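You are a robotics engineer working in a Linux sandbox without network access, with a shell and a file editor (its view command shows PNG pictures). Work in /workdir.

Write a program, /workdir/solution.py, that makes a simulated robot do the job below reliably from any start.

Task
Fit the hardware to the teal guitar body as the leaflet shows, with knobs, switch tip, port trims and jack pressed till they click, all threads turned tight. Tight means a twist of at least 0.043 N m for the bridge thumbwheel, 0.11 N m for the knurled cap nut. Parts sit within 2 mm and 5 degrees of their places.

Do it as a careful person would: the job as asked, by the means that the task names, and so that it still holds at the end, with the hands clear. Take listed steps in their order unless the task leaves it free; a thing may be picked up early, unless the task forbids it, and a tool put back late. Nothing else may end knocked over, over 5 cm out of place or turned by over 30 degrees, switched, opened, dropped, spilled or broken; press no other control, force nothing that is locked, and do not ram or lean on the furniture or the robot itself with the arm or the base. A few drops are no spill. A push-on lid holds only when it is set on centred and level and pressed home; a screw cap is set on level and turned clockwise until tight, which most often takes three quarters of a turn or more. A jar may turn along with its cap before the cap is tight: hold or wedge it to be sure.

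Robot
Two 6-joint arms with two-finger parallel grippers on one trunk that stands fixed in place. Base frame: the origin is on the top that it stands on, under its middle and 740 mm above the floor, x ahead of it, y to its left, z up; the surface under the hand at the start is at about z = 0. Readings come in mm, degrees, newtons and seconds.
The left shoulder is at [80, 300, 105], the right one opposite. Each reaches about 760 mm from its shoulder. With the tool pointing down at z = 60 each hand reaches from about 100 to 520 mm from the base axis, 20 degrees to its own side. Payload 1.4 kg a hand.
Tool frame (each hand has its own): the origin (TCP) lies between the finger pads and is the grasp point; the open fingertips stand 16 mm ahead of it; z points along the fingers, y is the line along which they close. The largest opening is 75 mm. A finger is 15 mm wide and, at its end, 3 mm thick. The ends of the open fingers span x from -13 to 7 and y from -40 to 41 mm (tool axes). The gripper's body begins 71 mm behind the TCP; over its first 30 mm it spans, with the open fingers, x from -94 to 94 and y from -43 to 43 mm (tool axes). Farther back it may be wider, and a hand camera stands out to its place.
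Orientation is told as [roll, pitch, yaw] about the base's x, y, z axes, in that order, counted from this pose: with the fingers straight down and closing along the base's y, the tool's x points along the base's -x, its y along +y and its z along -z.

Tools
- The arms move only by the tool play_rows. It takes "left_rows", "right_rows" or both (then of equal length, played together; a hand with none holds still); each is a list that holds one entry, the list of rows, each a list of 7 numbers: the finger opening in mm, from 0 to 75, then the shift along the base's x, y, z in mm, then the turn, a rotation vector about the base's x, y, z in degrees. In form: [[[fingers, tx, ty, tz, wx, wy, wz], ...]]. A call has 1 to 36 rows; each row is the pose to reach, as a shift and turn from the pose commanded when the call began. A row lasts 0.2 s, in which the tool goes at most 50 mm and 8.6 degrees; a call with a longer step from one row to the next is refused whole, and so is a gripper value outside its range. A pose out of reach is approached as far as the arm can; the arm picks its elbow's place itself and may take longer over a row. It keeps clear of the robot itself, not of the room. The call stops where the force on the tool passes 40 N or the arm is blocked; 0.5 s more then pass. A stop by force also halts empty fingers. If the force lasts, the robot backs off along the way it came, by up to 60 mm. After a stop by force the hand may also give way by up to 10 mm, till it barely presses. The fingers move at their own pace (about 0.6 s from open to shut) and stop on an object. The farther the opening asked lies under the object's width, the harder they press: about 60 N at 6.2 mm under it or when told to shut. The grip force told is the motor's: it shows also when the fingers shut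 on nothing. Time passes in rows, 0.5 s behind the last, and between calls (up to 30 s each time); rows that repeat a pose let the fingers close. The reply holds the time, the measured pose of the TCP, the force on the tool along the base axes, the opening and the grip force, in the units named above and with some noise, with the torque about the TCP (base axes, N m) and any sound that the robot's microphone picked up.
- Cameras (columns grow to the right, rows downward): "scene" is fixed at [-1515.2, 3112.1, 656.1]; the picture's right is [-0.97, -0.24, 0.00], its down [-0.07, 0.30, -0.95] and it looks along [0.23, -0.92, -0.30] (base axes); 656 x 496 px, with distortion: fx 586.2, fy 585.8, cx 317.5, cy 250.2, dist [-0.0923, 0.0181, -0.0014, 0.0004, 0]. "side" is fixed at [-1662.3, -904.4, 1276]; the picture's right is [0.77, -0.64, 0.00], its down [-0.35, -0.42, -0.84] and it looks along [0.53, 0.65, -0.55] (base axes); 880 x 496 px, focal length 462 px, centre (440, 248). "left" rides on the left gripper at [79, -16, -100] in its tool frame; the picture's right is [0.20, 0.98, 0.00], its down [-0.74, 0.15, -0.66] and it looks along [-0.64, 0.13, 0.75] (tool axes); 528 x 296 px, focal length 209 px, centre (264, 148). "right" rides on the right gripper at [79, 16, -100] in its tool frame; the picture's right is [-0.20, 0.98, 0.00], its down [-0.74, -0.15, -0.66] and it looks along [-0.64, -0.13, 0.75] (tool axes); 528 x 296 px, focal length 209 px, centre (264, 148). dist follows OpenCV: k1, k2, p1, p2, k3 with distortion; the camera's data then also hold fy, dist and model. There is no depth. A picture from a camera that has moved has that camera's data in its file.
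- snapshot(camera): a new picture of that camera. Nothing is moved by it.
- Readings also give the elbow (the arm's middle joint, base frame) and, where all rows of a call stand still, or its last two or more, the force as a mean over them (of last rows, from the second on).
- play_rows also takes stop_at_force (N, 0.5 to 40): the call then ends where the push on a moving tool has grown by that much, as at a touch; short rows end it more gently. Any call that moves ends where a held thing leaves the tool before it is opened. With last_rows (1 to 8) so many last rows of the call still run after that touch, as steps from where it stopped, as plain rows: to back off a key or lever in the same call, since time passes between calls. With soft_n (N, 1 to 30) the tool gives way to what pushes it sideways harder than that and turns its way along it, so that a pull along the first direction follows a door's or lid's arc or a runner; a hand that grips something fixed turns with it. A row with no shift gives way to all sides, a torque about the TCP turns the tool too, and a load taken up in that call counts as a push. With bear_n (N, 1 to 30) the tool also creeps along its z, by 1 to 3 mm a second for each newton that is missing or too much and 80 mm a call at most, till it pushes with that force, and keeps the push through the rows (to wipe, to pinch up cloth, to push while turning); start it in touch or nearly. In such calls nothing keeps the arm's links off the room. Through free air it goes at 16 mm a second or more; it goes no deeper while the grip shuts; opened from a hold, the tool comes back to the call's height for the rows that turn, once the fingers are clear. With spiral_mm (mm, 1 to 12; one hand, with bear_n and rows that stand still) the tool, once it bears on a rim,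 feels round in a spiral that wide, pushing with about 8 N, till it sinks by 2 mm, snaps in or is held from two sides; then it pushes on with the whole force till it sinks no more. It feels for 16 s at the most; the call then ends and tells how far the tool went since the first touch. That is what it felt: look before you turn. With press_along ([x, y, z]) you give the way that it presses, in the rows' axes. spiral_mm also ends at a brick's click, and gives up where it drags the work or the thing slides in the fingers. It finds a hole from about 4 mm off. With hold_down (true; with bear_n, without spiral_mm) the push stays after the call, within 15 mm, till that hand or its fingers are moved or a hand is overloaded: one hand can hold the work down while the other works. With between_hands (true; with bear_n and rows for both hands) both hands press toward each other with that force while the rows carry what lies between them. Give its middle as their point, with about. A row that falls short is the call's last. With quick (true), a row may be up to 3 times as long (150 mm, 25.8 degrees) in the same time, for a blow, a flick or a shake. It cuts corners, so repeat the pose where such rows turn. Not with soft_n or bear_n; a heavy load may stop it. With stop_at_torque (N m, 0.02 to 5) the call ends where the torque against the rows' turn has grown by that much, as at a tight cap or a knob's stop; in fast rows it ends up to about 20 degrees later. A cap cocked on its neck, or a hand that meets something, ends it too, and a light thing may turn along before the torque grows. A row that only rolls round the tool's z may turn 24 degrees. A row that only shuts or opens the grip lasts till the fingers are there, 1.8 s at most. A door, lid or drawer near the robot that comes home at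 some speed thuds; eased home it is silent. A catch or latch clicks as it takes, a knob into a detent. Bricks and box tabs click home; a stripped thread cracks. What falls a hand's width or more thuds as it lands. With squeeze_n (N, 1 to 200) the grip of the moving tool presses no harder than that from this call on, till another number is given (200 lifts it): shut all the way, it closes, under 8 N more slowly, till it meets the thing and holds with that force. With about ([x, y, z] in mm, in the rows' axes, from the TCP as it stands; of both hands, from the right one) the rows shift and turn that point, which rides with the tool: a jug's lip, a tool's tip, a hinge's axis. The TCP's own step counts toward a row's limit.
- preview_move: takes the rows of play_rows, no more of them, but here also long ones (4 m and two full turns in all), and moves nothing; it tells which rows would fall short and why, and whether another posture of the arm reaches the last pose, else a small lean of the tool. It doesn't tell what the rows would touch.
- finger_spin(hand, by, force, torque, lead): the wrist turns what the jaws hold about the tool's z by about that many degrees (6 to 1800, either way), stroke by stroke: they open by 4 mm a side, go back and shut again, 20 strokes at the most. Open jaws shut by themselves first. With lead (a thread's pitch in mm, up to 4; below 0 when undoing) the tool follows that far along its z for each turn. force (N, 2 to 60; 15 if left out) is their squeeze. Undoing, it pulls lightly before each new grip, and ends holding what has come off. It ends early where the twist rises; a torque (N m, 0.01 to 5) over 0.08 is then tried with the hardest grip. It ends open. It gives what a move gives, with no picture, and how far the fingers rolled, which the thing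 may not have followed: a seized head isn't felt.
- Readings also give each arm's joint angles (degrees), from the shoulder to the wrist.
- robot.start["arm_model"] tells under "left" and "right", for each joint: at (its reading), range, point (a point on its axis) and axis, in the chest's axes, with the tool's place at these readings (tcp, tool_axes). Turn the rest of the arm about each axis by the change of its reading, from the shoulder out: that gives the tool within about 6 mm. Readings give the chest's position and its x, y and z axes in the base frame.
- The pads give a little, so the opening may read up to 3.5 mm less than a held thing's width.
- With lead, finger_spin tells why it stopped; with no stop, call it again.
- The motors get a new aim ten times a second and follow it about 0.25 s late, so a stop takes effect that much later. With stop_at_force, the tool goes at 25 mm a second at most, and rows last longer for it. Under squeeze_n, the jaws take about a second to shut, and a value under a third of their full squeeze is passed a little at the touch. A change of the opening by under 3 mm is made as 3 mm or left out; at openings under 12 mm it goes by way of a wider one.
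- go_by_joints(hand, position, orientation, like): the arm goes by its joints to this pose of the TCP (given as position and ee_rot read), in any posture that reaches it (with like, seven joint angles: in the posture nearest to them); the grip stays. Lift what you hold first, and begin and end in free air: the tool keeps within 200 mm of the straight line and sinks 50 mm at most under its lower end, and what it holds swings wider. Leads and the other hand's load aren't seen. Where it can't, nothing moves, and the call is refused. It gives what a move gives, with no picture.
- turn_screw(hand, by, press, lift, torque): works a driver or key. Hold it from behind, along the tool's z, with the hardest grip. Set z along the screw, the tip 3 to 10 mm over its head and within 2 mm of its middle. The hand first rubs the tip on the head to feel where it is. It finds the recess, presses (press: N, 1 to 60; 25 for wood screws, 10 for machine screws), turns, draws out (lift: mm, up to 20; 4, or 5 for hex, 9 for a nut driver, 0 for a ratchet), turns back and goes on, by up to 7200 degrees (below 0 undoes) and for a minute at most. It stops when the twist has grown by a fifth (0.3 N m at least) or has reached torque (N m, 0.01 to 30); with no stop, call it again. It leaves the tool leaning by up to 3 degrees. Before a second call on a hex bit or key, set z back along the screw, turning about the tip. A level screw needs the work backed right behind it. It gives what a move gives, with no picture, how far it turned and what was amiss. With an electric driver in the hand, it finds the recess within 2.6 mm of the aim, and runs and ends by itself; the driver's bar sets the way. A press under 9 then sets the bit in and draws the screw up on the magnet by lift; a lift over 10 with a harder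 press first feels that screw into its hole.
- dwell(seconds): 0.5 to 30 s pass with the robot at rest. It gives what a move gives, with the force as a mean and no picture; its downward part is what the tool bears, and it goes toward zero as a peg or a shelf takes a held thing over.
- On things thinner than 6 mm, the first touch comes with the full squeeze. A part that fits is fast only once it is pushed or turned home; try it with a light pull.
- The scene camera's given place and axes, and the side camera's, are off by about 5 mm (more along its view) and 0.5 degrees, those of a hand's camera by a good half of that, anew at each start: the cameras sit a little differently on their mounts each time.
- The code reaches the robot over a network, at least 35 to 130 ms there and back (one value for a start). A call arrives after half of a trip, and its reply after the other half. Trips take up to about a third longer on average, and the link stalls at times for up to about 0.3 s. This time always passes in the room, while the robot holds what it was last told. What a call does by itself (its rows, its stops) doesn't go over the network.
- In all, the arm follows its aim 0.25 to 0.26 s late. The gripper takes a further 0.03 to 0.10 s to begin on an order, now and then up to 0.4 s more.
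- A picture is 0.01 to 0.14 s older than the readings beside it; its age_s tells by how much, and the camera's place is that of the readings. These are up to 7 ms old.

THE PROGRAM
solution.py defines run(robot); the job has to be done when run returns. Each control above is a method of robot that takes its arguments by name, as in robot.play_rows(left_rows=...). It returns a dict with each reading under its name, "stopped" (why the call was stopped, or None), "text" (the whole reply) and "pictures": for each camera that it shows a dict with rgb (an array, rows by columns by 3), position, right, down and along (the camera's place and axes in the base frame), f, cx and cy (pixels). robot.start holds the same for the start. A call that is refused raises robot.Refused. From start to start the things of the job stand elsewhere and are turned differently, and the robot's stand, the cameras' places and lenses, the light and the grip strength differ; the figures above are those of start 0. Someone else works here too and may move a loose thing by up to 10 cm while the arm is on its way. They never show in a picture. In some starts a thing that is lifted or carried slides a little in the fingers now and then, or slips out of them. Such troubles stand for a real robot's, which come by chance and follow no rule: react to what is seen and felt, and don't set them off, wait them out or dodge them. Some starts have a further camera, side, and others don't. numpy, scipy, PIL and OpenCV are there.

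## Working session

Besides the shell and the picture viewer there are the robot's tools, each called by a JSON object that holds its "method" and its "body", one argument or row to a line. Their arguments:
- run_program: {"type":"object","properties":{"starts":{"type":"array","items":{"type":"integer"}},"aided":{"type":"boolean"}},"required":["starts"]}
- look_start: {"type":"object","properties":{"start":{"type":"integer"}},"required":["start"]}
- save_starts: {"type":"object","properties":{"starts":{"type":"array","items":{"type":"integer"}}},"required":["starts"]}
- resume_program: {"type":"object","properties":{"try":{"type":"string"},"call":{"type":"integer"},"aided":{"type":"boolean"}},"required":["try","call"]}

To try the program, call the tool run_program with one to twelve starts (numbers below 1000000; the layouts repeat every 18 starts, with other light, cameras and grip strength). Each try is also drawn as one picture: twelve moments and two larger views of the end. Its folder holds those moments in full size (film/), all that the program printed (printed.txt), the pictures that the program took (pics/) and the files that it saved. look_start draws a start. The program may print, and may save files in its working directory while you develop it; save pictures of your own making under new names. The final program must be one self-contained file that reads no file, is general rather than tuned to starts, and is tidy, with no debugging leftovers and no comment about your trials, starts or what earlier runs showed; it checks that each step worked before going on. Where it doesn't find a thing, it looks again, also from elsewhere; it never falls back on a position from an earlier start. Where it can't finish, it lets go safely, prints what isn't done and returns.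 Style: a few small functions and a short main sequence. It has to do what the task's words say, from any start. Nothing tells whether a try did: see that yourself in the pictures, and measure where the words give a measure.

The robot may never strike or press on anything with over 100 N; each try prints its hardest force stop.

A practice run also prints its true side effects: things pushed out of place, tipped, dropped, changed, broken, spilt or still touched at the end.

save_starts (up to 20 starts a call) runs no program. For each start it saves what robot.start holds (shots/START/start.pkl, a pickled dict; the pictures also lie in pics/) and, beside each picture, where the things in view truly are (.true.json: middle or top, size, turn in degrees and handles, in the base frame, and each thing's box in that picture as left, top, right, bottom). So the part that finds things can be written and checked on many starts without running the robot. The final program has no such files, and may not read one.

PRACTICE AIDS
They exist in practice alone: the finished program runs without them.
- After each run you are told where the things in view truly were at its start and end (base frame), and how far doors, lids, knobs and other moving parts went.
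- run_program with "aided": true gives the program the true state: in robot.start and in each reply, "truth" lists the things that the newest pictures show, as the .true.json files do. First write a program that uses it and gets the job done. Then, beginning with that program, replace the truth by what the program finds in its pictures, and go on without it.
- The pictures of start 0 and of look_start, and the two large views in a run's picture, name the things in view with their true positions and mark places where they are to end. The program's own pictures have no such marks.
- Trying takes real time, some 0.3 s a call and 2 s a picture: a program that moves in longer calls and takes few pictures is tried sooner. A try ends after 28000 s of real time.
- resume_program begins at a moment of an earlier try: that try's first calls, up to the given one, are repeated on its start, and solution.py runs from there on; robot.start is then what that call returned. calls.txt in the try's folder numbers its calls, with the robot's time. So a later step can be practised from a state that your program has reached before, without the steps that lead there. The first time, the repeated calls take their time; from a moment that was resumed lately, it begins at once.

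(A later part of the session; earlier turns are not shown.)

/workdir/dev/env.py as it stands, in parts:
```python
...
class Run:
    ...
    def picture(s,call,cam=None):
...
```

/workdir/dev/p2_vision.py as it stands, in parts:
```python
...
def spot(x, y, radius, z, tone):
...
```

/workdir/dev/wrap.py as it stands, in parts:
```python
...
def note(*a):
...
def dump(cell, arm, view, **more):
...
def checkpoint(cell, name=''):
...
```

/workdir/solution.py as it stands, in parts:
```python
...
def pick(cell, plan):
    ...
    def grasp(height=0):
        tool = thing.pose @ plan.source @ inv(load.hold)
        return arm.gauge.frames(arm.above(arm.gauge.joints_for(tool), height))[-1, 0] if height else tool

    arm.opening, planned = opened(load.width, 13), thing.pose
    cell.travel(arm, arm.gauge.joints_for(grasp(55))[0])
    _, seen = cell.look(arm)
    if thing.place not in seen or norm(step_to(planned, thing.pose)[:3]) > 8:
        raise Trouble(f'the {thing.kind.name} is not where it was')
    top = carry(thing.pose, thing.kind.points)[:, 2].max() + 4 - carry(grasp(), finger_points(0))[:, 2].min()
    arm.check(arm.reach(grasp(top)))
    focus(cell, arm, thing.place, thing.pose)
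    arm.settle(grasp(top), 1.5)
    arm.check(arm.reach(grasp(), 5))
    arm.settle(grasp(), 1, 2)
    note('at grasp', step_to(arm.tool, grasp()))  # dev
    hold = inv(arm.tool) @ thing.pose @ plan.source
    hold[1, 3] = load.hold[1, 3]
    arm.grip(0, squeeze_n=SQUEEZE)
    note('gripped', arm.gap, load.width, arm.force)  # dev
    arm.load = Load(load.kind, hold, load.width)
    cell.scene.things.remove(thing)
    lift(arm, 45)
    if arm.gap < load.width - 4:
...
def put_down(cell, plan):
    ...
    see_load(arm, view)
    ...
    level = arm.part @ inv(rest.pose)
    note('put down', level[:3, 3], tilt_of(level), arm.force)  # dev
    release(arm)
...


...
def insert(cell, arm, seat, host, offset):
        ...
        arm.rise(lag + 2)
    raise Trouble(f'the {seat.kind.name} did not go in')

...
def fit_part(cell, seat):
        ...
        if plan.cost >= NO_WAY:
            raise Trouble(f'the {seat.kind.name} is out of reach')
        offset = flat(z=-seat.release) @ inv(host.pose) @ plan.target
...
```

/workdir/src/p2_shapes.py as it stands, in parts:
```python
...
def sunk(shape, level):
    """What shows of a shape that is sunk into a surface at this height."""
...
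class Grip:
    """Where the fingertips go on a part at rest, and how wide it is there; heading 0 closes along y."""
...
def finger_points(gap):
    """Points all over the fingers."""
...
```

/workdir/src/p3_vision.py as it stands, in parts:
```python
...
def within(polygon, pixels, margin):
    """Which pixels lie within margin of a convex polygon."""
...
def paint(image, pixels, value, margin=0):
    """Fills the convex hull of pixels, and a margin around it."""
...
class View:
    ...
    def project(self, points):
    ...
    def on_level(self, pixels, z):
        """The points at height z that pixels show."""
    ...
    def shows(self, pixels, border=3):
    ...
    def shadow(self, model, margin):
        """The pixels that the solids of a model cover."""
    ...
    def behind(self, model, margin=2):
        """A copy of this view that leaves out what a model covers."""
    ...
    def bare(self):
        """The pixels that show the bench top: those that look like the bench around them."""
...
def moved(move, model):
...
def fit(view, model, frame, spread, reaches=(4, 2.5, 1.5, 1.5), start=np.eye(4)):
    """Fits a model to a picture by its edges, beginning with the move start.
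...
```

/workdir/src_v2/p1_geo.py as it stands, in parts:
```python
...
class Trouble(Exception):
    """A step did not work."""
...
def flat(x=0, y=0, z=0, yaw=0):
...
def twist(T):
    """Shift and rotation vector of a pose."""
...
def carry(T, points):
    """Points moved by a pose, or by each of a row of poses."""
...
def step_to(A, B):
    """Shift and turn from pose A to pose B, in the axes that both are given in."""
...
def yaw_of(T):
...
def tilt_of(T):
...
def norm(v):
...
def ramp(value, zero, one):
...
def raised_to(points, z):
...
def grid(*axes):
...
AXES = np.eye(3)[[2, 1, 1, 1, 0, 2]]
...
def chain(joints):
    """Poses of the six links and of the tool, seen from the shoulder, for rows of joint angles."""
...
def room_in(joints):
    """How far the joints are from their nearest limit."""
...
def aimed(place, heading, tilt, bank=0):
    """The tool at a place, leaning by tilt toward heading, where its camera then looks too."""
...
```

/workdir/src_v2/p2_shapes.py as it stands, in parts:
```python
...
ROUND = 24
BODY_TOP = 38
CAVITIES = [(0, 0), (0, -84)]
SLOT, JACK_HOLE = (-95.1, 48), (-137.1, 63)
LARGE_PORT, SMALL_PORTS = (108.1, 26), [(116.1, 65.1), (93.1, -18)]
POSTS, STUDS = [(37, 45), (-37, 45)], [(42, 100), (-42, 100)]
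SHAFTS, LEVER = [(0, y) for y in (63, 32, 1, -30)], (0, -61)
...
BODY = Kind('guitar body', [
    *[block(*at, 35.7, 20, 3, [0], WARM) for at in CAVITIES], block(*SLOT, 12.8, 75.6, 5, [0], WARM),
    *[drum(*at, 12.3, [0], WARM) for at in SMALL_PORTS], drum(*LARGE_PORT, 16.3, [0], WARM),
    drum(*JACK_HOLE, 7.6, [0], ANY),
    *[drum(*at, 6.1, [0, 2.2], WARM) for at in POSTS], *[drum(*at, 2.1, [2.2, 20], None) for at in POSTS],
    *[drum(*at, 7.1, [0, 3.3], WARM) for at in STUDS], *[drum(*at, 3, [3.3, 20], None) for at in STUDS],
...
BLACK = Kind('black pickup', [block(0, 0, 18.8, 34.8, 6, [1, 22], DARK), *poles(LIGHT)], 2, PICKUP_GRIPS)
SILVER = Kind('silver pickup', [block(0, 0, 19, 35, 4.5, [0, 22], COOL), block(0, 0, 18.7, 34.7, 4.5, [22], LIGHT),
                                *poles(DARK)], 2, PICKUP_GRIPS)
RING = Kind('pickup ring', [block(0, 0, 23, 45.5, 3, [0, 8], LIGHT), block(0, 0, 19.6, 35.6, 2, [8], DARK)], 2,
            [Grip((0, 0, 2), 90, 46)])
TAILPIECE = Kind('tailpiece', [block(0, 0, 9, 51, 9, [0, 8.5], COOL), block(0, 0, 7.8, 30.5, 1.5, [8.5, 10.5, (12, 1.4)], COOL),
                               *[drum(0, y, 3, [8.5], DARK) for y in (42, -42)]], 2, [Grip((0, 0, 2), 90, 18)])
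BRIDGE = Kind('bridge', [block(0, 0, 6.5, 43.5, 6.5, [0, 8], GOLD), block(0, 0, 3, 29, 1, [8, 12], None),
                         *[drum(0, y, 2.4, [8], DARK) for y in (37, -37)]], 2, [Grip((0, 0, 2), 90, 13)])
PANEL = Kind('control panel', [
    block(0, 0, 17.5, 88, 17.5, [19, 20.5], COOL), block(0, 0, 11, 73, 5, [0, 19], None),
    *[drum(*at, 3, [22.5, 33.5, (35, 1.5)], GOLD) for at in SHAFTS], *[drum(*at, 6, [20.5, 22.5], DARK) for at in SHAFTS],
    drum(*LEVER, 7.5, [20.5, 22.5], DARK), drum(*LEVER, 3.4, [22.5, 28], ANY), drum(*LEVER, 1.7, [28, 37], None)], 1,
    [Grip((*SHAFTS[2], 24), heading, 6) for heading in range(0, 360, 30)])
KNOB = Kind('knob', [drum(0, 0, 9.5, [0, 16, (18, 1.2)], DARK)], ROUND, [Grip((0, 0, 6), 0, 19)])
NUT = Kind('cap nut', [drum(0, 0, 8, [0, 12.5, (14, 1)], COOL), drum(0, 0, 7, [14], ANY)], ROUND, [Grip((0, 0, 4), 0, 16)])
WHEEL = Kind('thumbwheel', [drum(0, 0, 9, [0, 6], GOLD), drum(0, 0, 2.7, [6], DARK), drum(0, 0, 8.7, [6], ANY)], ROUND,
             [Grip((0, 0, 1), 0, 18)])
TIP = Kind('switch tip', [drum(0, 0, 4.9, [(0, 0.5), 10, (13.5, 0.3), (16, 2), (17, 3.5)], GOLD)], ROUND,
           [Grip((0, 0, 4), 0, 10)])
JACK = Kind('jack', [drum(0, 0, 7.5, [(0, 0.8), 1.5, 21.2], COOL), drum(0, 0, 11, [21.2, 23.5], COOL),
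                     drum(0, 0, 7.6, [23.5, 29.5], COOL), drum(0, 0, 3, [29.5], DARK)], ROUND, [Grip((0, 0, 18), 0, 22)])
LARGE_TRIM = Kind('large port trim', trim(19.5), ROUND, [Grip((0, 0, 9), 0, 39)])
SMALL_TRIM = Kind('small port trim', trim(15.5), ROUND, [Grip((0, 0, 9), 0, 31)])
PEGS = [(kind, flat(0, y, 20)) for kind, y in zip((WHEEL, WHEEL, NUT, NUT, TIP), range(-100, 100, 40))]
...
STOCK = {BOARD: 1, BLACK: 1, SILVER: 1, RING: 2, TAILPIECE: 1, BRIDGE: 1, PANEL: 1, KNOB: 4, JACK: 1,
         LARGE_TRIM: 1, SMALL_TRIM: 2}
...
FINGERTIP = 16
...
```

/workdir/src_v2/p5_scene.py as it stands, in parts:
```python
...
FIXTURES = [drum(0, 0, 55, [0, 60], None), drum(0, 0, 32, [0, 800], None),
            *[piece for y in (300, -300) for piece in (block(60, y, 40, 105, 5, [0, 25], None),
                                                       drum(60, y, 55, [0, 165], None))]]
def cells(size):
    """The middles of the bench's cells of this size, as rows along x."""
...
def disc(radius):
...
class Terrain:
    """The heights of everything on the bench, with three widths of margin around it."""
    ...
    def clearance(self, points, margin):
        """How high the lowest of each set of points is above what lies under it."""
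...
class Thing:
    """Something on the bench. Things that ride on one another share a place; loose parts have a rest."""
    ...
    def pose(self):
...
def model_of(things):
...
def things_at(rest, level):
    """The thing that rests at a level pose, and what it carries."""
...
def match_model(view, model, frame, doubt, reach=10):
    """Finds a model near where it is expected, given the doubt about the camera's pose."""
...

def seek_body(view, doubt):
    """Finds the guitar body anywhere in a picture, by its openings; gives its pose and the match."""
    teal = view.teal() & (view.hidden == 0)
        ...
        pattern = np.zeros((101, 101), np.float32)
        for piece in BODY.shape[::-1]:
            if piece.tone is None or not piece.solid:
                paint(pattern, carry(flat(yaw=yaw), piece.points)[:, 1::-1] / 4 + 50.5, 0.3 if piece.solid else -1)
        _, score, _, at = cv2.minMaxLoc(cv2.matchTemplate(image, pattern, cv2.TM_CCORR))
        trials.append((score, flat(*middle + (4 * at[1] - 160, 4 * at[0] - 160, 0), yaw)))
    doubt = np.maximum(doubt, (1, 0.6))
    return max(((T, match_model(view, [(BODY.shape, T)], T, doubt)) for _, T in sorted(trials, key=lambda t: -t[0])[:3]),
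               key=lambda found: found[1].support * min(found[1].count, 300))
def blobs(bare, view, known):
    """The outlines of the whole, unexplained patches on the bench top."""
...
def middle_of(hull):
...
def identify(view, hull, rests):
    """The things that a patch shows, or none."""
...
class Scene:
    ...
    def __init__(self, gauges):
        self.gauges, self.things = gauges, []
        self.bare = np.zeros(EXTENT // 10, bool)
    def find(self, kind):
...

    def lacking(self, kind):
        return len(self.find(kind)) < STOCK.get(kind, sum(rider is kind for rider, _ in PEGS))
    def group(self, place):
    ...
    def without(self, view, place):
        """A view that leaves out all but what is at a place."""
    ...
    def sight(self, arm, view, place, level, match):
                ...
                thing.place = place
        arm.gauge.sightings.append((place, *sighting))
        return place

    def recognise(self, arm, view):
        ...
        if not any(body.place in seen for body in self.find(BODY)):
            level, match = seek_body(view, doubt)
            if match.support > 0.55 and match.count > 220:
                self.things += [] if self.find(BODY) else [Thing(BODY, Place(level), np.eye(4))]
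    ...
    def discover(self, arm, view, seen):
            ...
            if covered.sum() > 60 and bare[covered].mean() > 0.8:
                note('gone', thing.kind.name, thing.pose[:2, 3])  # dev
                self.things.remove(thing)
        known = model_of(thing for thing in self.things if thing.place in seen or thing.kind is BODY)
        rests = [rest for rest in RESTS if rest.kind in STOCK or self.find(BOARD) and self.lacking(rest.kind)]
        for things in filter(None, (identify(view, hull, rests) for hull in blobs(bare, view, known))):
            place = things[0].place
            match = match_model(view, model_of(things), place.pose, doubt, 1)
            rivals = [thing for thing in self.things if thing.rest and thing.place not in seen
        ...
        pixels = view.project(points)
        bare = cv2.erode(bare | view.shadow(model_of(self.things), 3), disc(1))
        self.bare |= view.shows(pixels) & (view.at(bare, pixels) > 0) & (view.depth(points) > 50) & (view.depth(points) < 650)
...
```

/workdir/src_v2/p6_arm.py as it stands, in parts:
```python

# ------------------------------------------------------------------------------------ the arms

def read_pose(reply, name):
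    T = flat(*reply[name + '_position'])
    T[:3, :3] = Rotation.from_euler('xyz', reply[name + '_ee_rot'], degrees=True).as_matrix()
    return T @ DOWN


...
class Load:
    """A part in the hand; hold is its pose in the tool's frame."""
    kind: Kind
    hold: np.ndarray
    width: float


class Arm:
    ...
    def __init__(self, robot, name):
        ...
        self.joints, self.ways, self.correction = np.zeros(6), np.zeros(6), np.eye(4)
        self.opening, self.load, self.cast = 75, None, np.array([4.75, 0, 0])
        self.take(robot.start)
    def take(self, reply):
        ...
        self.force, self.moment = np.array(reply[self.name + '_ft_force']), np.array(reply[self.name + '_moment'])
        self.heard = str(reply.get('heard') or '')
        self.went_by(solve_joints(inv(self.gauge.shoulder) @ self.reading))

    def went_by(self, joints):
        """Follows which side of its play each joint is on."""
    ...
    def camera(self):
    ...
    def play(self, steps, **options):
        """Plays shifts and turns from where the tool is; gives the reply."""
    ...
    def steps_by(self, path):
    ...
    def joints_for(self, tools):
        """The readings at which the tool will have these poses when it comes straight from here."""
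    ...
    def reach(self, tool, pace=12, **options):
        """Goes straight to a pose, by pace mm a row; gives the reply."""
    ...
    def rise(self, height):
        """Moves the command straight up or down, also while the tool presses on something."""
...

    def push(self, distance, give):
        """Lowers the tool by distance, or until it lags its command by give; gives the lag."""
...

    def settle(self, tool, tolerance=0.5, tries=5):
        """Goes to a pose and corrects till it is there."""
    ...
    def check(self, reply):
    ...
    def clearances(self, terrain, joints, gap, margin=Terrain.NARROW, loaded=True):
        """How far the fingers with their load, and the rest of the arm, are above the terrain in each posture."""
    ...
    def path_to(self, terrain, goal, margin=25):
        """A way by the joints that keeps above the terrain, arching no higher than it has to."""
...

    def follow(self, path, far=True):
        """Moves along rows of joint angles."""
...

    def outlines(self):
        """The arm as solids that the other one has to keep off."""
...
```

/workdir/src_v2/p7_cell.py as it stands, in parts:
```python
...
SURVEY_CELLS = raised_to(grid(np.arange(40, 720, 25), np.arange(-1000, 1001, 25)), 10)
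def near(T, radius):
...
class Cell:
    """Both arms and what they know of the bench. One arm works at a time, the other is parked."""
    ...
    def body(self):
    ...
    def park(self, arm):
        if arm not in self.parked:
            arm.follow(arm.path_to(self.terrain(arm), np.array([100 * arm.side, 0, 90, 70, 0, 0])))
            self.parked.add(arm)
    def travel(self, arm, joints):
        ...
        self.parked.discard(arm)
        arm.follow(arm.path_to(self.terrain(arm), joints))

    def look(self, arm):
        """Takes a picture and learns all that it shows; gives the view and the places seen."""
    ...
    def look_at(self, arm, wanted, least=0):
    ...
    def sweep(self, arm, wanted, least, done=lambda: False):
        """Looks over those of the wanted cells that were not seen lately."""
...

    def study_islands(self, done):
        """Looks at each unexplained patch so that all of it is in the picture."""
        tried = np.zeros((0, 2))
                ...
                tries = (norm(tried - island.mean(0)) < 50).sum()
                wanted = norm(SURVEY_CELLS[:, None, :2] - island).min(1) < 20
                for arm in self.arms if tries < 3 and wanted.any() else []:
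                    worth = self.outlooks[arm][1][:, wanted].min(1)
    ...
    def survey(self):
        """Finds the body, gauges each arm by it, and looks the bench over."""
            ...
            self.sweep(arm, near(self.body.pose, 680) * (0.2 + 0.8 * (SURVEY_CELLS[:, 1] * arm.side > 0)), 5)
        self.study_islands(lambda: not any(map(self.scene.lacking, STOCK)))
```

```bash
cd /workdir && python3 - <<'E'
import re
def sub(path, old, new, count=1):
    s=open(path).read(); assert s.count(old)>=1,(path,old); open(path,'w').write(s.replace(old,new,count))

# ---------------- arm
p='src/p6_arm.py'
sub(p,'''# ------------------------------------------------------------------------------------ the arms

''','''# ------------------------------------------------------------------------------------ the arms

SOFTNESS = np.array([0.13, 0.13, 0.13, 3.3, 3.3, 3.3])   # degrees that each joint yields to 1 N m
UNREAD_FLEX = 0.15                                       # mm that the tool seems to sink under 1 N


''')
sub(p,'''    """A part in the hand; hold is its pose in the tool's frame."""
    kind: Kind
    hold: np.ndarray
    width: float
''','''    """A part taken up from a rest; hold is its pose in the tool's frame, felt tells if a touch has confirmed that."""
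    rest: Rest
    hold: np.ndarray
    width: float
    felt: bool = False

    @property
    def kind(self):
        return self.rest.kind
''')
sub(p,'''        self.opening, self.load, self.cast = 75, None, np.array([4.75, 0, 0])''','''        self.opening, self.load, self.clicks, self.cast = 75, None, 0, np.array([4.75, 0, 0])''')
sub(p,'''        self.heard = str(reply.get('heard') or '')
''','''        self.clicks += any(sound in str(reply.get('heard')) for sound in ('snap', 'click'))
''')
s=open(p).read()
a=s.index('    def push(self'); b=s.index('    def settle(self')
s=s[:a]+'''    def push(self, distance, give=3.3):
        """Lowers the tool by distance, or until it lags its command by give; gives the lag."""
        end, lag = self.tool[2, 3] - distance, 0
        while (left := self.tool[2, 3] - end) > 0.5 and lag < give - 0.7:
            step = max(min(left + 0.4, give - lag), 1.5)
            lag += step - self.tool[2, 3]
            self.rise(-step)
            lag = max(lag + self.tool[2, 3], -1)
            note('push', step, 'left', self.tool[2, 3] - end, 'lag', lag, self.force)  # dev
        return lag

    def strained(self, tool, point, force):
        """The command under which the tool, held up in a pose, presses straight down at a point with a force."""
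        joints = self.gauge.joints_for(inv(self.correction) @ tool, self.ways)[0]
        frames = self.gauge.frames(joints)[:6, 0]
        axes = np.einsum('jab,jb->ja', frames[:, :3, :3], AXES)
        joints = joints + SOFTNESS * (np.cross(point - frames[:, :3, 3], (0, 0, -force / 1000)) * axes).sum(1)
        return self.gauge.shoulder @ chain(joints)[-1][0]

    def press(self, point, most):
        """Presses down at a point, harder where nothing gives, up to a force or a click; then eases off."""
        start, clicks, force, command = self.tool, self.clicks, 7, self.reading

        def aim(height, push):
            target = self.strained(flat(z=self.tool[2, 3] - start[2, 3] + height) @ start, point, push)
            self.check(self.play([step_to(command, target) * share for share in (0.3, 0.6, 0.9, 1, 1)]))
            return target

        for _ in range(14):
            height = self.tool[2, 3]
            command = aim(-0.7, force)
            stalled = height - self.tool[2, 3] < 1.4
            note('press', force, self.tool[2, 3] - start[2, 3], step_to(start, self.tool)[:2], self.force, self.clicks - clicks)  # dev
            if self.clicks > clicks or self.force[2] > 33 or stalled and force >= most:
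                break
            force += 5 * stalled
        aim(1 + UNREAD_FLEX * force, 0)

'''+s[b:]
a=s.index('    def follow(self'); b=s.index('    def outlines(self')
s=s[:a]+'''    def follow(self, path, **options):
        """Moves along rows of joint angles, or till it is stopped; gives the last reply."""
        tools = chain(path)[-1]
        steps = twist(inv(tools[:-1]) @ tools[1:])
        rows = np.r_[0, np.cumsum(np.maximum(norm(steps[:, :3]) / 36, norm(steps[:, 3:]) / 6.8) + 1e-6)]
        count = int(rows[-1]) + 3
        at = np.interp(np.arange(1, count + 1), [0, 2, count - 2, count], [0, 1, rows[-1] - 1, rows[-1]]
                       if count > 4 else np.array([0, 2, count - 2, count]) * rows[-1] / count)
        path = np.array([np.interp(at, rows, column) for column in path.T]).T
        for part in np.array_split(path, count // 23 + 1):
            steps = self.steps_by(part)
            for joints in part[:-1]:
                self.went_by(joints)
            reply = self.play(steps + steps[-1:], **options)
            if reply['stopped']:
                break
        return reply

    def travel(self, terrain, goal):
        self.correction = np.eye(4)
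        self.check(self.follow(self.path_to(terrain, goal)))

    def pass_through(self, tools, **options):
        """Moves through a row of poses near the place last looked at; gives the last reply."""
        return self.follow(np.array([self.joints, *self.gauge.joints_for(inv(self.correction) @ tools, self.ways)]), **options)

    def lift(self, height):
        self.check(self.reach(self.correction @ self.gauge.frames(self.above(self.joints, height))[-1, 0]))

'''+s[b:]
open(p,'w').write(s)

# ---------------- cell
p='src/p7_cell.py'
sub(p,'''            arm.follow(arm.path_to(self.terrain(arm), np.array([100 * arm.side, 0, 90, 70, 0, 0])))''','''            arm.travel(self.terrain(arm), np.array([100 * arm.side, 0, 90, 70, 0, 0]))''')
sub(p,'''        arm.follow(arm.path_to(self.terrain(arm), joints))''','''        arm.travel(self.terrain(arm), joints)''')
s=open(p).read()
s+='''
    def search(self, kind, around):
        """Looks for a loose thing in ever wider circles around a pose, then at all unexplained patches."""
        def done():
            return bool(self.scene.loose(kind))

        for radius in (130, 330, 1500):
            self.unseen[:] = 1
            for arm in sorted(self.arms, key=lambda arm: (arm in self.parked, -arm.side * around[1, 3])):
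                self.sweep(arm, near(around, radius), 4, done)
            self.study_islands(done, around, radius)
        if not done():
            raise Trouble(f'no {kind.name} was found')
'''
s=s.replace('''    def study_islands(self, done):
        """Looks at each unexplained patch so that all of it is in the picture."""''','''    def study_islands(self, done, around, radius):
        """Looks at each unexplained patch within a radius so that all of it is in the picture."""''')
s=s.replace('''                wanted = norm(SURVEY_CELLS[:, None, :2] - island).min(1) < 20
''','''                wanted = (norm(SURVEY_CELLS[:, None, :2] - island).min(1) < 20) & (near(around, radius + 40) > 0)
''')
s=s.replace('''        self.study_islands(lambda: not any(map(self.scene.lacking, STOCK)))''','''        self.study_islands(lambda: not any(map(self.scene.lacking, STOCK)), self.body.pose, 900)''')
open(p,'w').write(s)

# ---------------- scene
p='src/p5_scene.py'
sub(p,'''def seek_body(view, doubt):
    """Finds the guitar body anywhere in a picture, by its openings; gives its pose and the match."""''','''def seek_body(view, model, doubt):
    """Finds the guitar body anywhere in a picture, by what breaks its lacquer; gives its pose and the match."""''')
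sub(p,'''        for piece in BODY.shape[::-1]:
            if piece.tone is None or not piece.solid:
                paint(pattern, carry(flat(yaw=yaw), piece.points)[:, 1::-1] / 4 + 50.5, 0.3 if piece.solid else -1)
''','''        for shape, T in model[::-1]:
            for piece in shape[::-1]:
                paint(pattern, carry(flat(yaw=yaw) @ T, piece.points)[:, 1::-1] / 4 + 50.5, 0.3 if piece is BODY.shape[-1] else -1)
''')
sub(p,'''match_model(view, [(BODY.shape, T)], T, doubt)) for''','''match_model(view, moved(T, model), T, doubt)) for''')
sub(p,'''            level, match = seek_body(view, doubt)
''','''            models = [moved(inv(body.pose), model_of(self.group(body.place))) for body in self.find(BODY)]
            level, match = seek_body(view, models[0] if models else [(BODY.shape, np.eye(4))], doubt)
''')
sub(p,'''    def lacking(self, kind):''','''    def loose(self, kind):
        return [thing for thing in self.find(kind) if thing.rest]

    def take(self, thing):
        """Forgets a thing that is no longer where it was."""
        self.things = [other for other in self.things if other is not thing]
        self.empty_pegs += [thing.offset[1, 3]] * (thing.offset[2, 3] == PEGS[0][1][2, 3])

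    def lacking(self, kind):''')
sub(p,'''        self.gauges, self.things = gauges, []''','''        self.gauges, self.things, self.empty_pegs = gauges, [], []''')
sub(p,'''                note('gone', thing.kind.name, thing.pose[:2, 3])  # dev
                self.things.remove(thing)
''','''                note('gone', thing.kind.name, thing.pose[:2, 3], thing.place.merit)  # dev
                thing.place.merit *= 0.4
        self.things = [thing for thing in self.things if thing.place.merit > 0.1]
''')
sub(p,'''        for things in filter(None, (identify(view, hull, rests) for hull in blobs(bare, view, known))):
            place = things[0].place
''','''        for hull in blobs(bare, view, known):
            self.bare &= ~(within(hull, view.project(raised_to(cells(10), 0)).reshape(-1, 2), 1).reshape(self.bare.shape)
                           & (norm(cells(10) - view.on_level(middle_of(hull), 0)[:2]) < 40) & (cv2.contourArea(hull) > 60))
            things = identify(view, hull, rests)
            if not things:
                continue
            place, things = things[0].place, things[:1] + [rider for rider in things[1:] if rider.offset[1, 3] not in self.empty_pegs]
''')
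sub(p,'''        bare = cv2.erode(bare | view.shadow(model_of(self.things), 3), disc(1))''','''        bare = cv2.erode(bare | view.shadow([(FIXTURES, np.eye(4)), *model_of(self.things)], 3), disc(1))''')
sub(p,'''        arm.gauge.sightings.append((place, *sighting))
''','''        arm.gauge.sightings.append((place, *sighting))
        place.merit = max(place.merit, 0.3)
''')
E
cat > /workdir/src/p8a_plan.py <<'E'


# ------------------------------------------------------------------------------------ planning

TILTS = (0, 7, 14, 21, 28, 34, 39, 43, 47, 50, -10, -20, -28, -35, -41)
NO_WAY = 1e6


def turned(T, turns):
    return np.array([T @ flat(yaw=yaw) for yaw in np.arange(turns) * 360 / turns])


def opened(width, by):
    return np.minimum(width + by, 75)


def holds_of(grips, lying=np.eye(4)):
    """The ways to hold a resting part: its poses in the tool's frame, its widths there, and their costs."""
    rows = [(inv(aimed(grip.point, grip.heading, tilt) @ flat(-np.clip(tilt / 4, -4, 4.5), 0, -FINGERTIP)) @ lying,
             grip.width, grip.cost) for grip in grips for tilt in TILTS]
    return map(np.array, zip(*rows))


def costs_of(arm, terrain, parts, holds, gaps):
    """How hard it is for an arm to have a part at each of these poses in each of these holds."""
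    tools = parts[:, None] @ inv(holds)
    lean, gaps = 180 - tilt_of(tools), np.broadcast_to(gaps, len(holds))
    costs = np.full(lean.shape, NO_WAY)
    for gap in set(gaps):
        index = np.nonzero((gaps == gap) & (lean < 62) & (abs(tools[..., 2, 1]) < 0.2))
        joints = arm.gauge.joints_for(tools[index])
        room = room_in(joints)
        index, joints, room = tuple(np.array(index)[:, room > 1]), joints[room > 1], room[room > 1]
        if len(joints):
            fingers, palm = arm.clearances(terrain, joints, gap, loaded=False)
            snug = arm.clearances(terrain, joints, gap + 6, loaded=False)[0] < -1.5
            costs[index] = (0.3 * lean[index] + 0.02 * lean[index] ** 2 + 60 * ramp(room, 18, 0) ** 2 + 30 * snug
                            + 40 * ramp(palm, 25, 0) + NO_WAY * ((fingers < -1.5) | (palm < 3)))
    return costs


def slant_of(arm, parts, holds):
    """How flatly the hand's camera looks at a held part: run over drop."""
    rays = (parts[:, None] @ inv(holds) @ arm.gauge.mount - parts[:, None])[..., :3, 3]
    return norm(rays[..., :2]) / np.maximum(rays[..., 2], 20)


def free_stops(terrain, rest):
    """Poses in which a part could rest on the bench with room for the fingers, in all turns at each spot."""
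    spots = raised_to(grid(np.arange(60, 500, 36), np.arange(-720, 721, 36)), 0)
    around = raised_to(grid(*[np.linspace(-1, 1, 7)] * 2), 0)
    around = around[norm(around) < 1.1] * (rest.kind.radius + 14)
    spots = spots[terrain.clearance(spots[:, None] + around, Terrain.WIDE) > -0.5]
    spots = spots[np.random.default_rng(0).permutation(len(spots))[:110]]
    return np.concatenate([turned(flat(*spot), ROUND) @ rest.pose for spot in spots])


@dataclass
class Plan:
    """A move of a thing by an arm: it is held as if turned by source, and goes to target, its goal if direct."""
    cost: float
    arm: Arm
    thing: Thing
    source: np.ndarray
    load: Load
    target: np.ndarray
    direct: bool


def plan_move(cell, thing, goal):
    """The easiest move that takes a part to its goal, or else to a spot from where that is easier."""
    kind, rest = thing.kind, thing.rest
    holds, widths, extras = holds_of(rest.grips, rest.pose)
    sources, goals = turned(thing.pose @ inv(rest.pose), rest.turns) @ rest.pose, turned(goal, kind.turns)
    terrains = {arm: cell.terrain(arm) for arm in cell.arms}
    picks = {arm: costs_of(arm, terrains[arm], sources, holds, opened(widths, 13)) + extras for arm in cell.arms}
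    puts = {arm: 1.5 * costs_of(arm, terrains[arm], goals, holds, opened(widths, 9))
            + 35 * np.maximum(slant_of(arm, goals, holds) - 0.84, 0) for arm in cell.arms}

    def best(arm, targets, costs, direct):
        total = costs + picks[arm].min(0)
        target, hold = np.unravel_index(total.argmin(), total.shape)
        source = sources[picks[arm][:, hold].argmin()]
        return Plan(total.min(), arm, thing, inv(thing.pose) @ source, Load(rest, holds[hold], widths[hold]),
                    targets[target], direct)

    plans = [best(arm, goals, puts[arm], True) for arm in cell.arms]
    if min(plan.cost for plan in plans) > 110:
        stops = free_stops(terrains[cell.arms[0]], rest)
        costs = {arm: costs_of(arm, terrains[arm], stops, holds, opened(widths, 13)) for arm in cell.arms}
        onward = np.min([(costs[arm] + extras + puts[arm].min(0)).min(1) for arm in cell.arms], 0)
        onward = np.tile(onward.reshape(-1, rest.turns, ROUND // rest.turns).min(1), rest.turns).reshape(-1, 1)
        plans += [best(arm, stops, costs[arm] + onward + 60, False) for arm in cell.arms]
    return min(plans, key=lambda plan: plan.cost)


def plan_aside(cell, arm):
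    """A near pose on the bench in which the held part can be put down."""
    terrain = cell.terrain(arm)
    stops = free_stops(terrain, arm.load.rest)
    costs = costs_of(arm, terrain, stops, arm.load.hold[None], opened(arm.load.width, 13))[:, 0]
    return stops[np.argmin(costs + 0.1 * norm(stops[:, :3, 3] - arm.part[:3, 3]))]


STRIDE = 4   # degrees between neighbouring stances


def stances(cell, T, grip, gap):
    """For each arm and tilt: the tool's poses for a grip, clockwise round the upright axis of T, and their costs."""
    holds, _, _ = holds_of([grip])
    parts = turned(T, 360 // STRIDE)[::-1]
    for arm in cell.arms:
        costs = costs_of(arm, cell.terrain(arm), parts, holds, gap)
        yield from ((arm, parts @ inv(hold), column) for hold, column in zip(holds, costs.T))


def plan_tap(cell, top):
    """The arm and the tool's pose with which the shut fingers best press on a point."""
    arm, tools, costs = min(stances(cell, top, Grip((0, 0, 1), 0, 0), 0), key=lambda stance: stance[2].min())
    if costs.min() >= NO_WAY:
        raise Trouble('there is no room to press')
    return arm, tools[costs.argmin()]


def plan_stroke(cell, thing):
    """The arm and the row of tool poses that make the longest easy stroke on a nut."""
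    runs, grip = [], thing.kind.grips[0]
    for arm, tools, costs in stances(cell, thing.pose, grip, opened(grip.width, 9)):
        for first in range(len(costs)):
            index = np.arange(first, first + 200 // STRIDE) % len(costs)
            index = index[:np.argmax(np.r_[costs[index], NO_WAY] > 150)]
            runs.append((np.sum(1 / (1 + costs[index] / 60)), arm, tools[index]))
    _, arm, tools = max(runs, key=lambda run: run[0])
    if len(tools) < 5:
        raise Trouble(f'there is no room to turn the {thing.kind.name}')
    return arm, tools
E
cat > /workdir/src/p8b_skills.py <<'E'


# ------------------------------------------------------------------------------------ looking closely

def see_load(arm, view):
    """Learns from a picture how the part sits in the fingers; once that was felt, only a clear slip counts."""
    model, frame = [(arm.load.kind.shape, arm.part)], arm.tool @ flat(z=10)
    firm = (0.01,) * 6 if arm.load.felt else (1.5, 0.4, 0.15, 0.3, 0.3, 0.5)
    match = fit(view, model, frame, firm, (3, 2, 1.5, 1.5))
    slips = [fit(view, model, frame, (3, 0.4, 3, 0.7, 6, 0.7), (6, 4, 3, 2, 1.5), frame @ pose(*start) @ inv(frame))
             for start in np.reshape([0, 0, 0, 0, 0, 0, 0, 0, 0, 0, 8, 0, 0, 0, 0, 0, -8, 0, 0, 0, 5, 0, 0, 0], (-1, 2, 3))]
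    slip = max(slips, key=lambda slip: slip.support)
    note('load', arm.load.felt, match.support, match.count, twist(inv(frame) @ match.move @ frame), 'loose', slip.support, twist(inv(frame) @ slip.move @ frame))  # dev
    if slip.support > max(1.15 * match.support + 0.04, 0.4):
        note('SLIP')  # dev
        match, arm.load.felt = slip, False
    if match.support > 0.3:
        arm.load.hold = inv(arm.tool) @ match.move @ arm.part


def locate(cell, view, thing):
    """Finds how a mounted part lies in the play of its seat."""
    over = [other for other in cell.scene.group(thing.place) if other.kind is not BODY and other.pose[2, 3] > thing.pose[2, 3] + 1]
    match = fit(view.behind(model_of(over)), model_of([thing]), thing.pose, (0.7, 0.7, 0.01, 0.01, 0.01, 0.7), (3, 2, 1.5, 1.5))
    note('locate', thing.kind.name, match.support, match.count, step_to(thing.pose, match.move @ thing.pose))  # dev
    if match.support > 0.35 and match.count > 40:
        thing.offset = inv(thing.place.pose) @ match.move @ thing.pose


def focus(cell, arm, thing, point):
    """Looks closely at a thing; from then on the arm's poses near a point count from what the picture shows."""
    for again in (False, True):
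        view = cell.look(arm)[0] if again else arm.view()
        own = cell.scene.without(view, thing.place)
        if arm.load:
            see_load(arm, view)
            own = own.behind([(arm.load.kind.shape, arm.part)])
        spread = (1.5, 1.5, 1, 0.2, 0.2, 0.3) if thing.rest is None else (3, 3, 0.4, 0.12, 0.12, 1)
        match = fit(own, model_of(cell.scene.group(thing.place)), flat(*point), spread, (5, 3, 2, 1.5))
        note('focus', match.support, match.count, step_to(flat(*point), match.move @ flat(*point)))  # dev
        if match.support > 0.35:
            arm.correction = inv(match.move) @ arm.correction
            own.camera = view.camera = arm.camera
            dump(cell, arm, view)  # dev
            return own
    raise Trouble(f'the {thing.kind.name} is not where it was')


# ------------------------------------------------------------------------------------ handling

SQUEEZE = 60


def approach(cell, arm, thing, stance, gap):
    """Brings the empty hand to just above a thing; stance is the tool's pose on it, in the thing's frame."""
    def above(height):
        return arm.gauge.frames(arm.above(arm.gauge.joints_for(thing.pose @ stance), height))[-1, 0]

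    arm.opening, planned = gap, thing.pose
    top = carry(planned, thing.kind.points)[:, 2].max() + 5 - carry(planned @ stance, finger_points(0))[:, 2].min()
    cell.travel(arm, arm.gauge.joints_for(above(top + 38))[0])
    _, seen = cell.look(arm)
    if thing.rest and thing.place not in seen:
        cell.scene.take(thing)
        raise Trouble(f'the {thing.kind.name} is gone')
    if norm(step_to(planned, thing.pose)[:3]) > 8:
        raise Trouble(f'the {thing.kind.name} was moved')
    if thing.rest and min(arm.clearances(cell.terrain(arm), arm.gauge.joints_for(thing.pose @ stance), gap - 4)) < -2.5:
        raise Trouble(f'something is in the way of the {thing.kind.name}')
    arm.check(arm.reach(above(top)))
    focus(cell, arm, thing, thing.pose[:3, 3])
    arm.settle(above(top), 1.3)


def grasp(arm, kind, width):
    arm.grip(0, squeeze_n=SQUEEZE)
    note('gripped', arm.gap, width, arm.force)  # dev
    if not width - 4 < arm.gap < width + 1.5:
        raise Trouble(f'the fingers did not close well on the {kind.name}')


def pick(cell, plan):
    arm, thing, load = plan.arm, plan.thing, plan.load
    stance = plan.source @ inv(load.hold)
    approach(cell, arm, thing, stance, opened(load.width, 13))
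    arm.check(arm.reach(thing.pose @ stance, 5))
    arm.settle(thing.pose @ stance, 1, 2)
    note('at grasp', step_to(arm.tool, thing.pose @ stance))  # dev
    hold = inv(arm.tool) @ thing.pose @ plan.source
    hold[1, 3] = load.hold[1, 3]
    cell.scene.take(thing)
    grasp(arm, thing.kind, load.width)
    arm.load = Load(load.rest, hold, load.width)
    arm.lift(45)


def release(arm):
    load, arm.load = arm.load, None
    arm.grip(opened(load.width, 9), squeeze_n=200)


def put_down(cell, arm, target):
    rest = arm.load.rest
    cell.travel(arm, arm.above(arm.gauge.joints_for(target @ inv(arm.load.hold)), 40))
    see_load(arm, cell.look(arm)[0])
    arm.check(arm.reach(flat(z=4) @ target @ inv(arm.load.hold)))
    arm.rise(arm.push(12) - 1)
    level = arm.part @ inv(rest.pose)
    note('put down', level[:3, 3], tilt_of(level), arm.force)  # dev
    release(arm)
    cell.scene.things += things_at(rest, flat(*level[:2, 3], 0, yaw_of(level)))
    arm.lift(50)


def free_hand(cell, arm):
    """After a mishap: puts aside what the hand still holds, and takes it up and away."""
    if arm.load:
        arm.grip(0)
        if arm.gap < arm.load.width - 4:
            arm.load = None
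    elif arm.opening == 0 and arm.gap > 3:
        arm.grip(opened(arm.gap, 9), squeeze_n=200)
    if arm not in cell.parked:
        arm.lift(35)
    if arm.load:
        put_down(cell, arm, plan_aside(cell, arm))


# ------------------------------------------------------------------------------------ fitting

@dataclass(eq=False)
class Seat:
    """Where a part goes on its host, and by which step it is made fast there.

    In mm above that, it meets the host at entry, is surely in below inside, and is let go at release.
    """
    kind: Kind
    host: 'Seat'
    offset: np.ndarray
    entry: float
    inside: float
    finish: callable
    release: float = 0


class Fitting:
    """The work of an arm that holds a part for a seat; offset is the seat as that part has to be turned."""

    def __init__(self, cell, arm, seat, host, offset):
        self.cell, self.arm, self.seat, self.host, self.offset = cell, arm, seat, host, offset
        self.rim, self.lag, self.clicks = seat.entry, 0, arm.clicks

    @property
    def goal(self):
        return self.host.pose @ self.offset

    @property
    def height(self):
        return self.arm.part[2, 3] - self.goal[2, 3]

    def tool_at(self, shift):
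        return pose(shift) @ self.goal @ inv(self.arm.load.hold)

    def focus(self):
        view = focus(self.cell, self.arm, self.host, self.goal[:3, 3])
        if self.host.kind is not BODY:
            locate(self.cell, view, self.host)

    def lower(self, aside, start, floor):
        """Lines the part up at a height, by pictures, and lowers it lightly till it is held up."""
        for _ in range(2):
            self.arm.settle(self.tool_at((*aside, start)), 0.6, 2)
            self.focus()
            miss = step_to(self.arm.tool, self.tool_at((*aside, start)))
            note('line', miss)  # dev
            if norm(miss * (1, 1, 0.2, 0.5, 0.5, 0.7)) < 0.45:
                break
        else:
            self.arm.settle(self.tool_at((*aside, start)), 0.45, 1)
        self.lag = self.arm.push(self.height - floor)
        self.focus()

    def ease(self, height):
        self.arm.rise(self.lag + height)
        self.lag = 0

    def feel_rim(self):
        """Rests the part beside its seat: the rim's height shows how far from the camera the part is."""
        arm, kind = self.arm, self.seat.kind
        across = (arm.tool[:2, 1] if kind.turns == ROUND else self.goal[:2, 0])
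        self.lower(across / norm(across) * min(4.3, 0.62 * kind.points[:, 0].max()), self.seat.entry + 6, self.seat.entry - 6)
        error, ray = self.height - self.seat.entry, arm.part[:3, 3] - arm.camera[:3, 3]
        ray /= norm(ray)
        note('PROBE', kind.name, error, ray, step_to(self.goal, arm.part), arm.force)  # dev
        if abs(error) < 5:
            arm.load.hold = inv(arm.tool) @ pose(-error * ray * ray[2] / (ray[2] ** 2 + 0.035)) @ arm.part
            self.rim = self.height
        arm.load.felt = True
        self.ease(self.seat.entry + 3 - self.height)

    def insert(self):
        """Feels the part into its seat: where it is held up, it is lifted and tried a little beside."""
        arm, seat = self.arm, self.seat
        self.cell.travel(arm, arm.above(arm.gauge.joints_for(self.tool_at((0, 0, seat.entry))), 30))
        self.cell.look(arm)
        self.focus()
        for count in range(14):
            if count % 5 == 0 or not arm.load.felt:
                self.feel_rim()
            radius, angle = 0.5 * np.sqrt(max(count - 1, 0)), 2.4 * (count - 2)
            aside = arm.camera[:2, 2::-2] @ (radius * np.cos(angle), 0.7 * radius * np.sin(angle))
            self.lower(aside, self.rim + 3, seat.release - 3)
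            note('TRY', seat.kind.name, count, aside, step_to(self.goal, arm.part), self.rim, arm.force)  # dev
            if self.height < seat.inside + self.rim - seat.entry or arm.clicks > self.clicks:
                return
            self.ease(self.rim + 3 - self.height)
        raise Trouble(f'the {seat.kind.name} did not go in')

    def let_go(self):
        """Leaves the part in its seat; gives it as a thing on the body."""
        kind, level = self.seat.kind, BODY_TOP - self.goal[2, 3]
        thing = Thing(kind, self.host.place, inv(self.host.place.pose) @ self.goal, None,
                      sunk(kind.shape, level) if level > 0 else kind.shape)
        release(self.arm)
        self.cell.scene.things.append(thing)
        self.cell.fitted[self.seat] = thing
        self.arm.lift(32)
        return thing


def inspect(cell, arm, thing):
    """Looks at a mounted part from where the hand is; tells whether it is down in its seat."""
    view = focus(cell, arm, cell.body, thing.pose[:3, 3])
    match = fit(view, model_of([thing]), thing.pose, (0.5, 0.5, 4, 4, 4, 0.7), (7, 5, 3, 2, 1.5))
    high = np.max(carry(match.move @ thing.pose, thing.kind.points)[:, 2] - carry(thing.pose, thing.kind.points)[:, 2])
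    note('INSPECT', thing.kind.name, match.support, match.count, high, step_to(thing.pose, match.move @ thing.pose))  # dev
    if high < 2:
        locate(cell, view, thing)
    return match.support > 0.3 and high < 2


def tap(cell, thing, most):
    """Presses on a mounted part with the shut fingers; gives the arm and whether it clicked."""
    top = thing.pose @ flat(z=thing.kind.height)
    arm, tool = plan_tap(cell, top)
    stance, clicks = inv(thing.pose) @ flat(z=8) @ tool, arm.clicks
    note('TAP', thing.kind.name, arm.name, 180 - tilt_of(tool))  # dev
    approach(cell, arm, thing, stance, 0)
    arm.settle(flat(z=3) @ thing.pose @ stance, 0.8, 2)
    arm.rise(arm.push(16) - 1)
    arm.press(top[:3, 3], most)
    arm.lift(30)
    return arm, arm.clicks > clicks


def lay_in(fitting):
    """Leaves a part that only has to rest in its seat, and nudges it down if it does not."""
    fitting.ease(-1)
    thing = fitting.let_go()
    return inspect(fitting.cell, fitting.arm, thing)


def click_in(fitting):
    """Presses a part home: in the grip where the fingers have room for that, else with their tips."""
    cell, arm = fitting.cell, fitting.arm
    fitting.ease(-1)
    if not fitting.seat.release and arm.clicks == fitting.clicks:
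        arm.press(arm.part[:3, 3], 22)
    thing = fitting.let_go()
    clicked = arm.clicks > fitting.clicks
    for most in (27, 32):
        if not clicked:
            arm, clicked = tap(cell, thing, most)
    inspect(cell, arm, thing)
    return clicked


THREADS = {NUT: (6.2, 0.155), WHEEL: (3, 0.1)}   # turns till it is down, and the twist to end with


def start_thread(fitting):
    """Gives the held nut its first turn, as far as the arm has room; gives the angle."""
    arm, axis = fitting.arm, flat(*fitting.goal[:3, 3])
    tools = np.array([axis @ flat(yaw=-angle) @ inv(axis) @ arm.tool for angle in range(0, 121, STRIDE)])
    joints = arm.gauge.joints_for(inv(arm.correction) @ tools)
    fingers, palm = arm.clearances(fitting.cell.terrain(arm), joints, arm.load.width + 9, loaded=False)
    count = np.argmin(np.r_[(room_in(joints) > 4) & (fingers > -1.5) & (palm > 5), False])
    if count > 2:
        arm.check(arm.pass_through(tools[1:count]))
    return max(count - 1, 0) * STRIDE


def screw_on(fitting):
    """Turns a nut down its thread, stroke by stroke, till it resists twice in a row."""
    cell, (turns, torque) = fitting.cell, THREADS[fitting.seat.kind]
    fitting.ease(-2)
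    total, tight = start_thread(fitting) / 360, 0
    thing = fitting.let_go()
    arm, tools = plan_stroke(cell, thing)
    note('RANGE', arm.name, total * 360, len(tools) * STRIDE, 180 - tilt_of(tools[0]))  # dev
    tools, width, reached = inv(thing.pose) @ tools, thing.kind.grips[0].width, 0
    approach(cell, arm, thing, flat(z=turns) @ tools[0], opened(width, 9))
    for _ in range(int(2 * turns * 360 / STRIDE / len(tools)) + 4):
        stroke = flat(z=max(turns - total, 0)) @ thing.pose @ tools
        if reached > 1:
            arm.check(arm.pass_through(stroke[reached - 1::-1]))
        arm.settle(stroke[0], 0.9, 3)
        grasp(arm, thing.kind, width)
        free = arm.moment[2]
        stopped = arm.pass_through(stroke[1:], stop_at_torque=torque)['stopped']
        reached = np.argmin(norm(twist(inv(stroke) @ arm.tool)))
        total += reached * STRIDE / 360
        tight = (tight + 1) * (total > 0.7 * turns and bool(stopped or arm.moment[2] - free > torque))
        note('STROKE', total * 360, free, arm.moment[2], arm.gap, arm.force, stopped, tight)  # dev
        arm.grip(opened(width, 9))
        if tight == 2:
            break
    arm.lift(32)
    inspect(cell, arm, thing)
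    return tight == 2


def fetch(cell, seat, host, lost):
    """Plans the next move of a part for a seat; where none is known, it is sought, first where it was lost."""
    if not cell.scene.loose(seat.kind):
        cell.search(seat.kind, lost)
    goal = flat(z=seat.release) @ host.pose @ seat.offset
    plans = [plan_move(cell, thing, goal) for thing in cell.scene.loose(seat.kind)]
    plan = min(plans, key=lambda plan: plan.cost + 200 * ramp(plan.thing.place.merit, 0.3, 0.1))
    note('PLAN', seat.kind.name, plan.arm.name, plan.cost, plan.direct, 180 - tilt_of(plan.thing.pose @ plan.source @ inv(plan.load.hold)), 180 - tilt_of(plan.target @ inv(plan.load.hold)), plan.thing.pose[:2, 3])  # dev
    if plan.cost >= NO_WAY:
        raise Trouble(f'the {seat.kind.name} is out of reach')
    return plan


def fit_part(cell, seat):
    """Brings a part to its seat, trying again after a mishap, and makes it fast; tells whether that is confirmed."""
    host, lost = cell.fitted.get(seat.host, cell.body), cell.body.pose
    for _ in range(9):
        plan = fetch(cell, seat, host, lost)
        offset = flat(z=-seat.release) @ inv(host.pose) @ plan.target
        try:
            pick(cell, plan)
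            if plan.direct:
                fitting = Fitting(cell, plan.arm, seat, host, offset)
                fitting.insert()
                return seat.finish(fitting)
            put_down(cell, plan.arm, plan.target)
        except Trouble as trouble:
            print(f'{seat.kind.name}: {trouble}')
            lost = plan.arm.tool
            for arm in cell.arms:
                free_hand(cell, arm)
            if seat in cell.fitted:
                return False
    raise Trouble(f'the {seat.kind.name} could not be fitted')
E
cat > /workdir/src/p9_main.py <<'E'


# ------------------------------------------------------------------------------------ the job

PICKUP_SEATS = [Seat(kind, None, flat(*at, -10, 90), 10, 2.5, lay_in) for kind, at in zip((BLACK, SILVER), CAVITIES)]
PANEL_SEAT = Seat(PANEL, None, flat(*SLOT, -18), 18, 2.5, lay_in)
SEATS = [
    *PICKUP_SEATS,
    *[Seat(RING, seat, flat(z=10), 12, 2.5, lay_in) for seat in PICKUP_SEATS],
    Seat(TAILPIECE, None, flat(0, STUDS[0][1], 3.3, 90), 16.7, 2.5, lay_in),
    *[Seat(NUT, None, flat(*at, 11.2), 8.8, 7.4, screw_on) for at in STUDS],
    *[Seat(WHEEL, None, flat(*at, 2.2), 17.8, 5.5, screw_on) for at in POSTS],
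    Seat(BRIDGE, None, flat(0, POSTS[0][1], 7.8, 90), 12.2, 2.5, lay_in),
    PANEL_SEAT,
    Seat(TIP, PANEL_SEAT, flat(*LEVER, 26), 11, 8, click_in),
    *[Seat(KNOB, PANEL_SEAT, flat(*at, 22.3), 12.4, 9.4, click_in) for at in SHAFTS],
    Seat(JACK, None, flat(*JACK_HOLE, -21), 21, 14, click_in, 6),
    Seat(LARGE_TRIM, None, flat(*LARGE_PORT, -12), 12, 9, click_in, 5),
    *[Seat(SMALL_TRIM, None, flat(*at, -12), 12, 9, click_in, 5) for at in SMALL_PORTS]]


def run(robot):
    cell = Cell(robot)
    cell.survey()
    checkpoint(cell)  # dev
E
cat > /workdir/dev/x1.py <<'E'
def trial(robot):
    cell = Cell(robot)
    cell.survey()
    checkpoint(cell, 'survey')
    resumed(cell)


def resumed(cell):
    for k, seat in enumerate(SEATS):
        if seat in cell.fitted or seat.host and seat.host not in cell.fitted: continue
        try:
            if not fit_part(cell, seat): print('unconfirmed', seat.kind.name)
        except Trouble as t:
            print('FAILED', t)
            for arm in cell.arms:
                if arm.load:
                    arm.lift(40); cell.park(arm); release(arm)
        checkpoint(cell, seat.kind.name)
    arm = cell.arms[0]
    for _ in range(2): cell.look_at(arm, near(cell.body.pose, 130))
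    for arm in cell.arms: cell.park(arm)
E
cd /workdir && python3 build.py dev dev/x1.py
```

```text
1987 lines 94802 bytes
```

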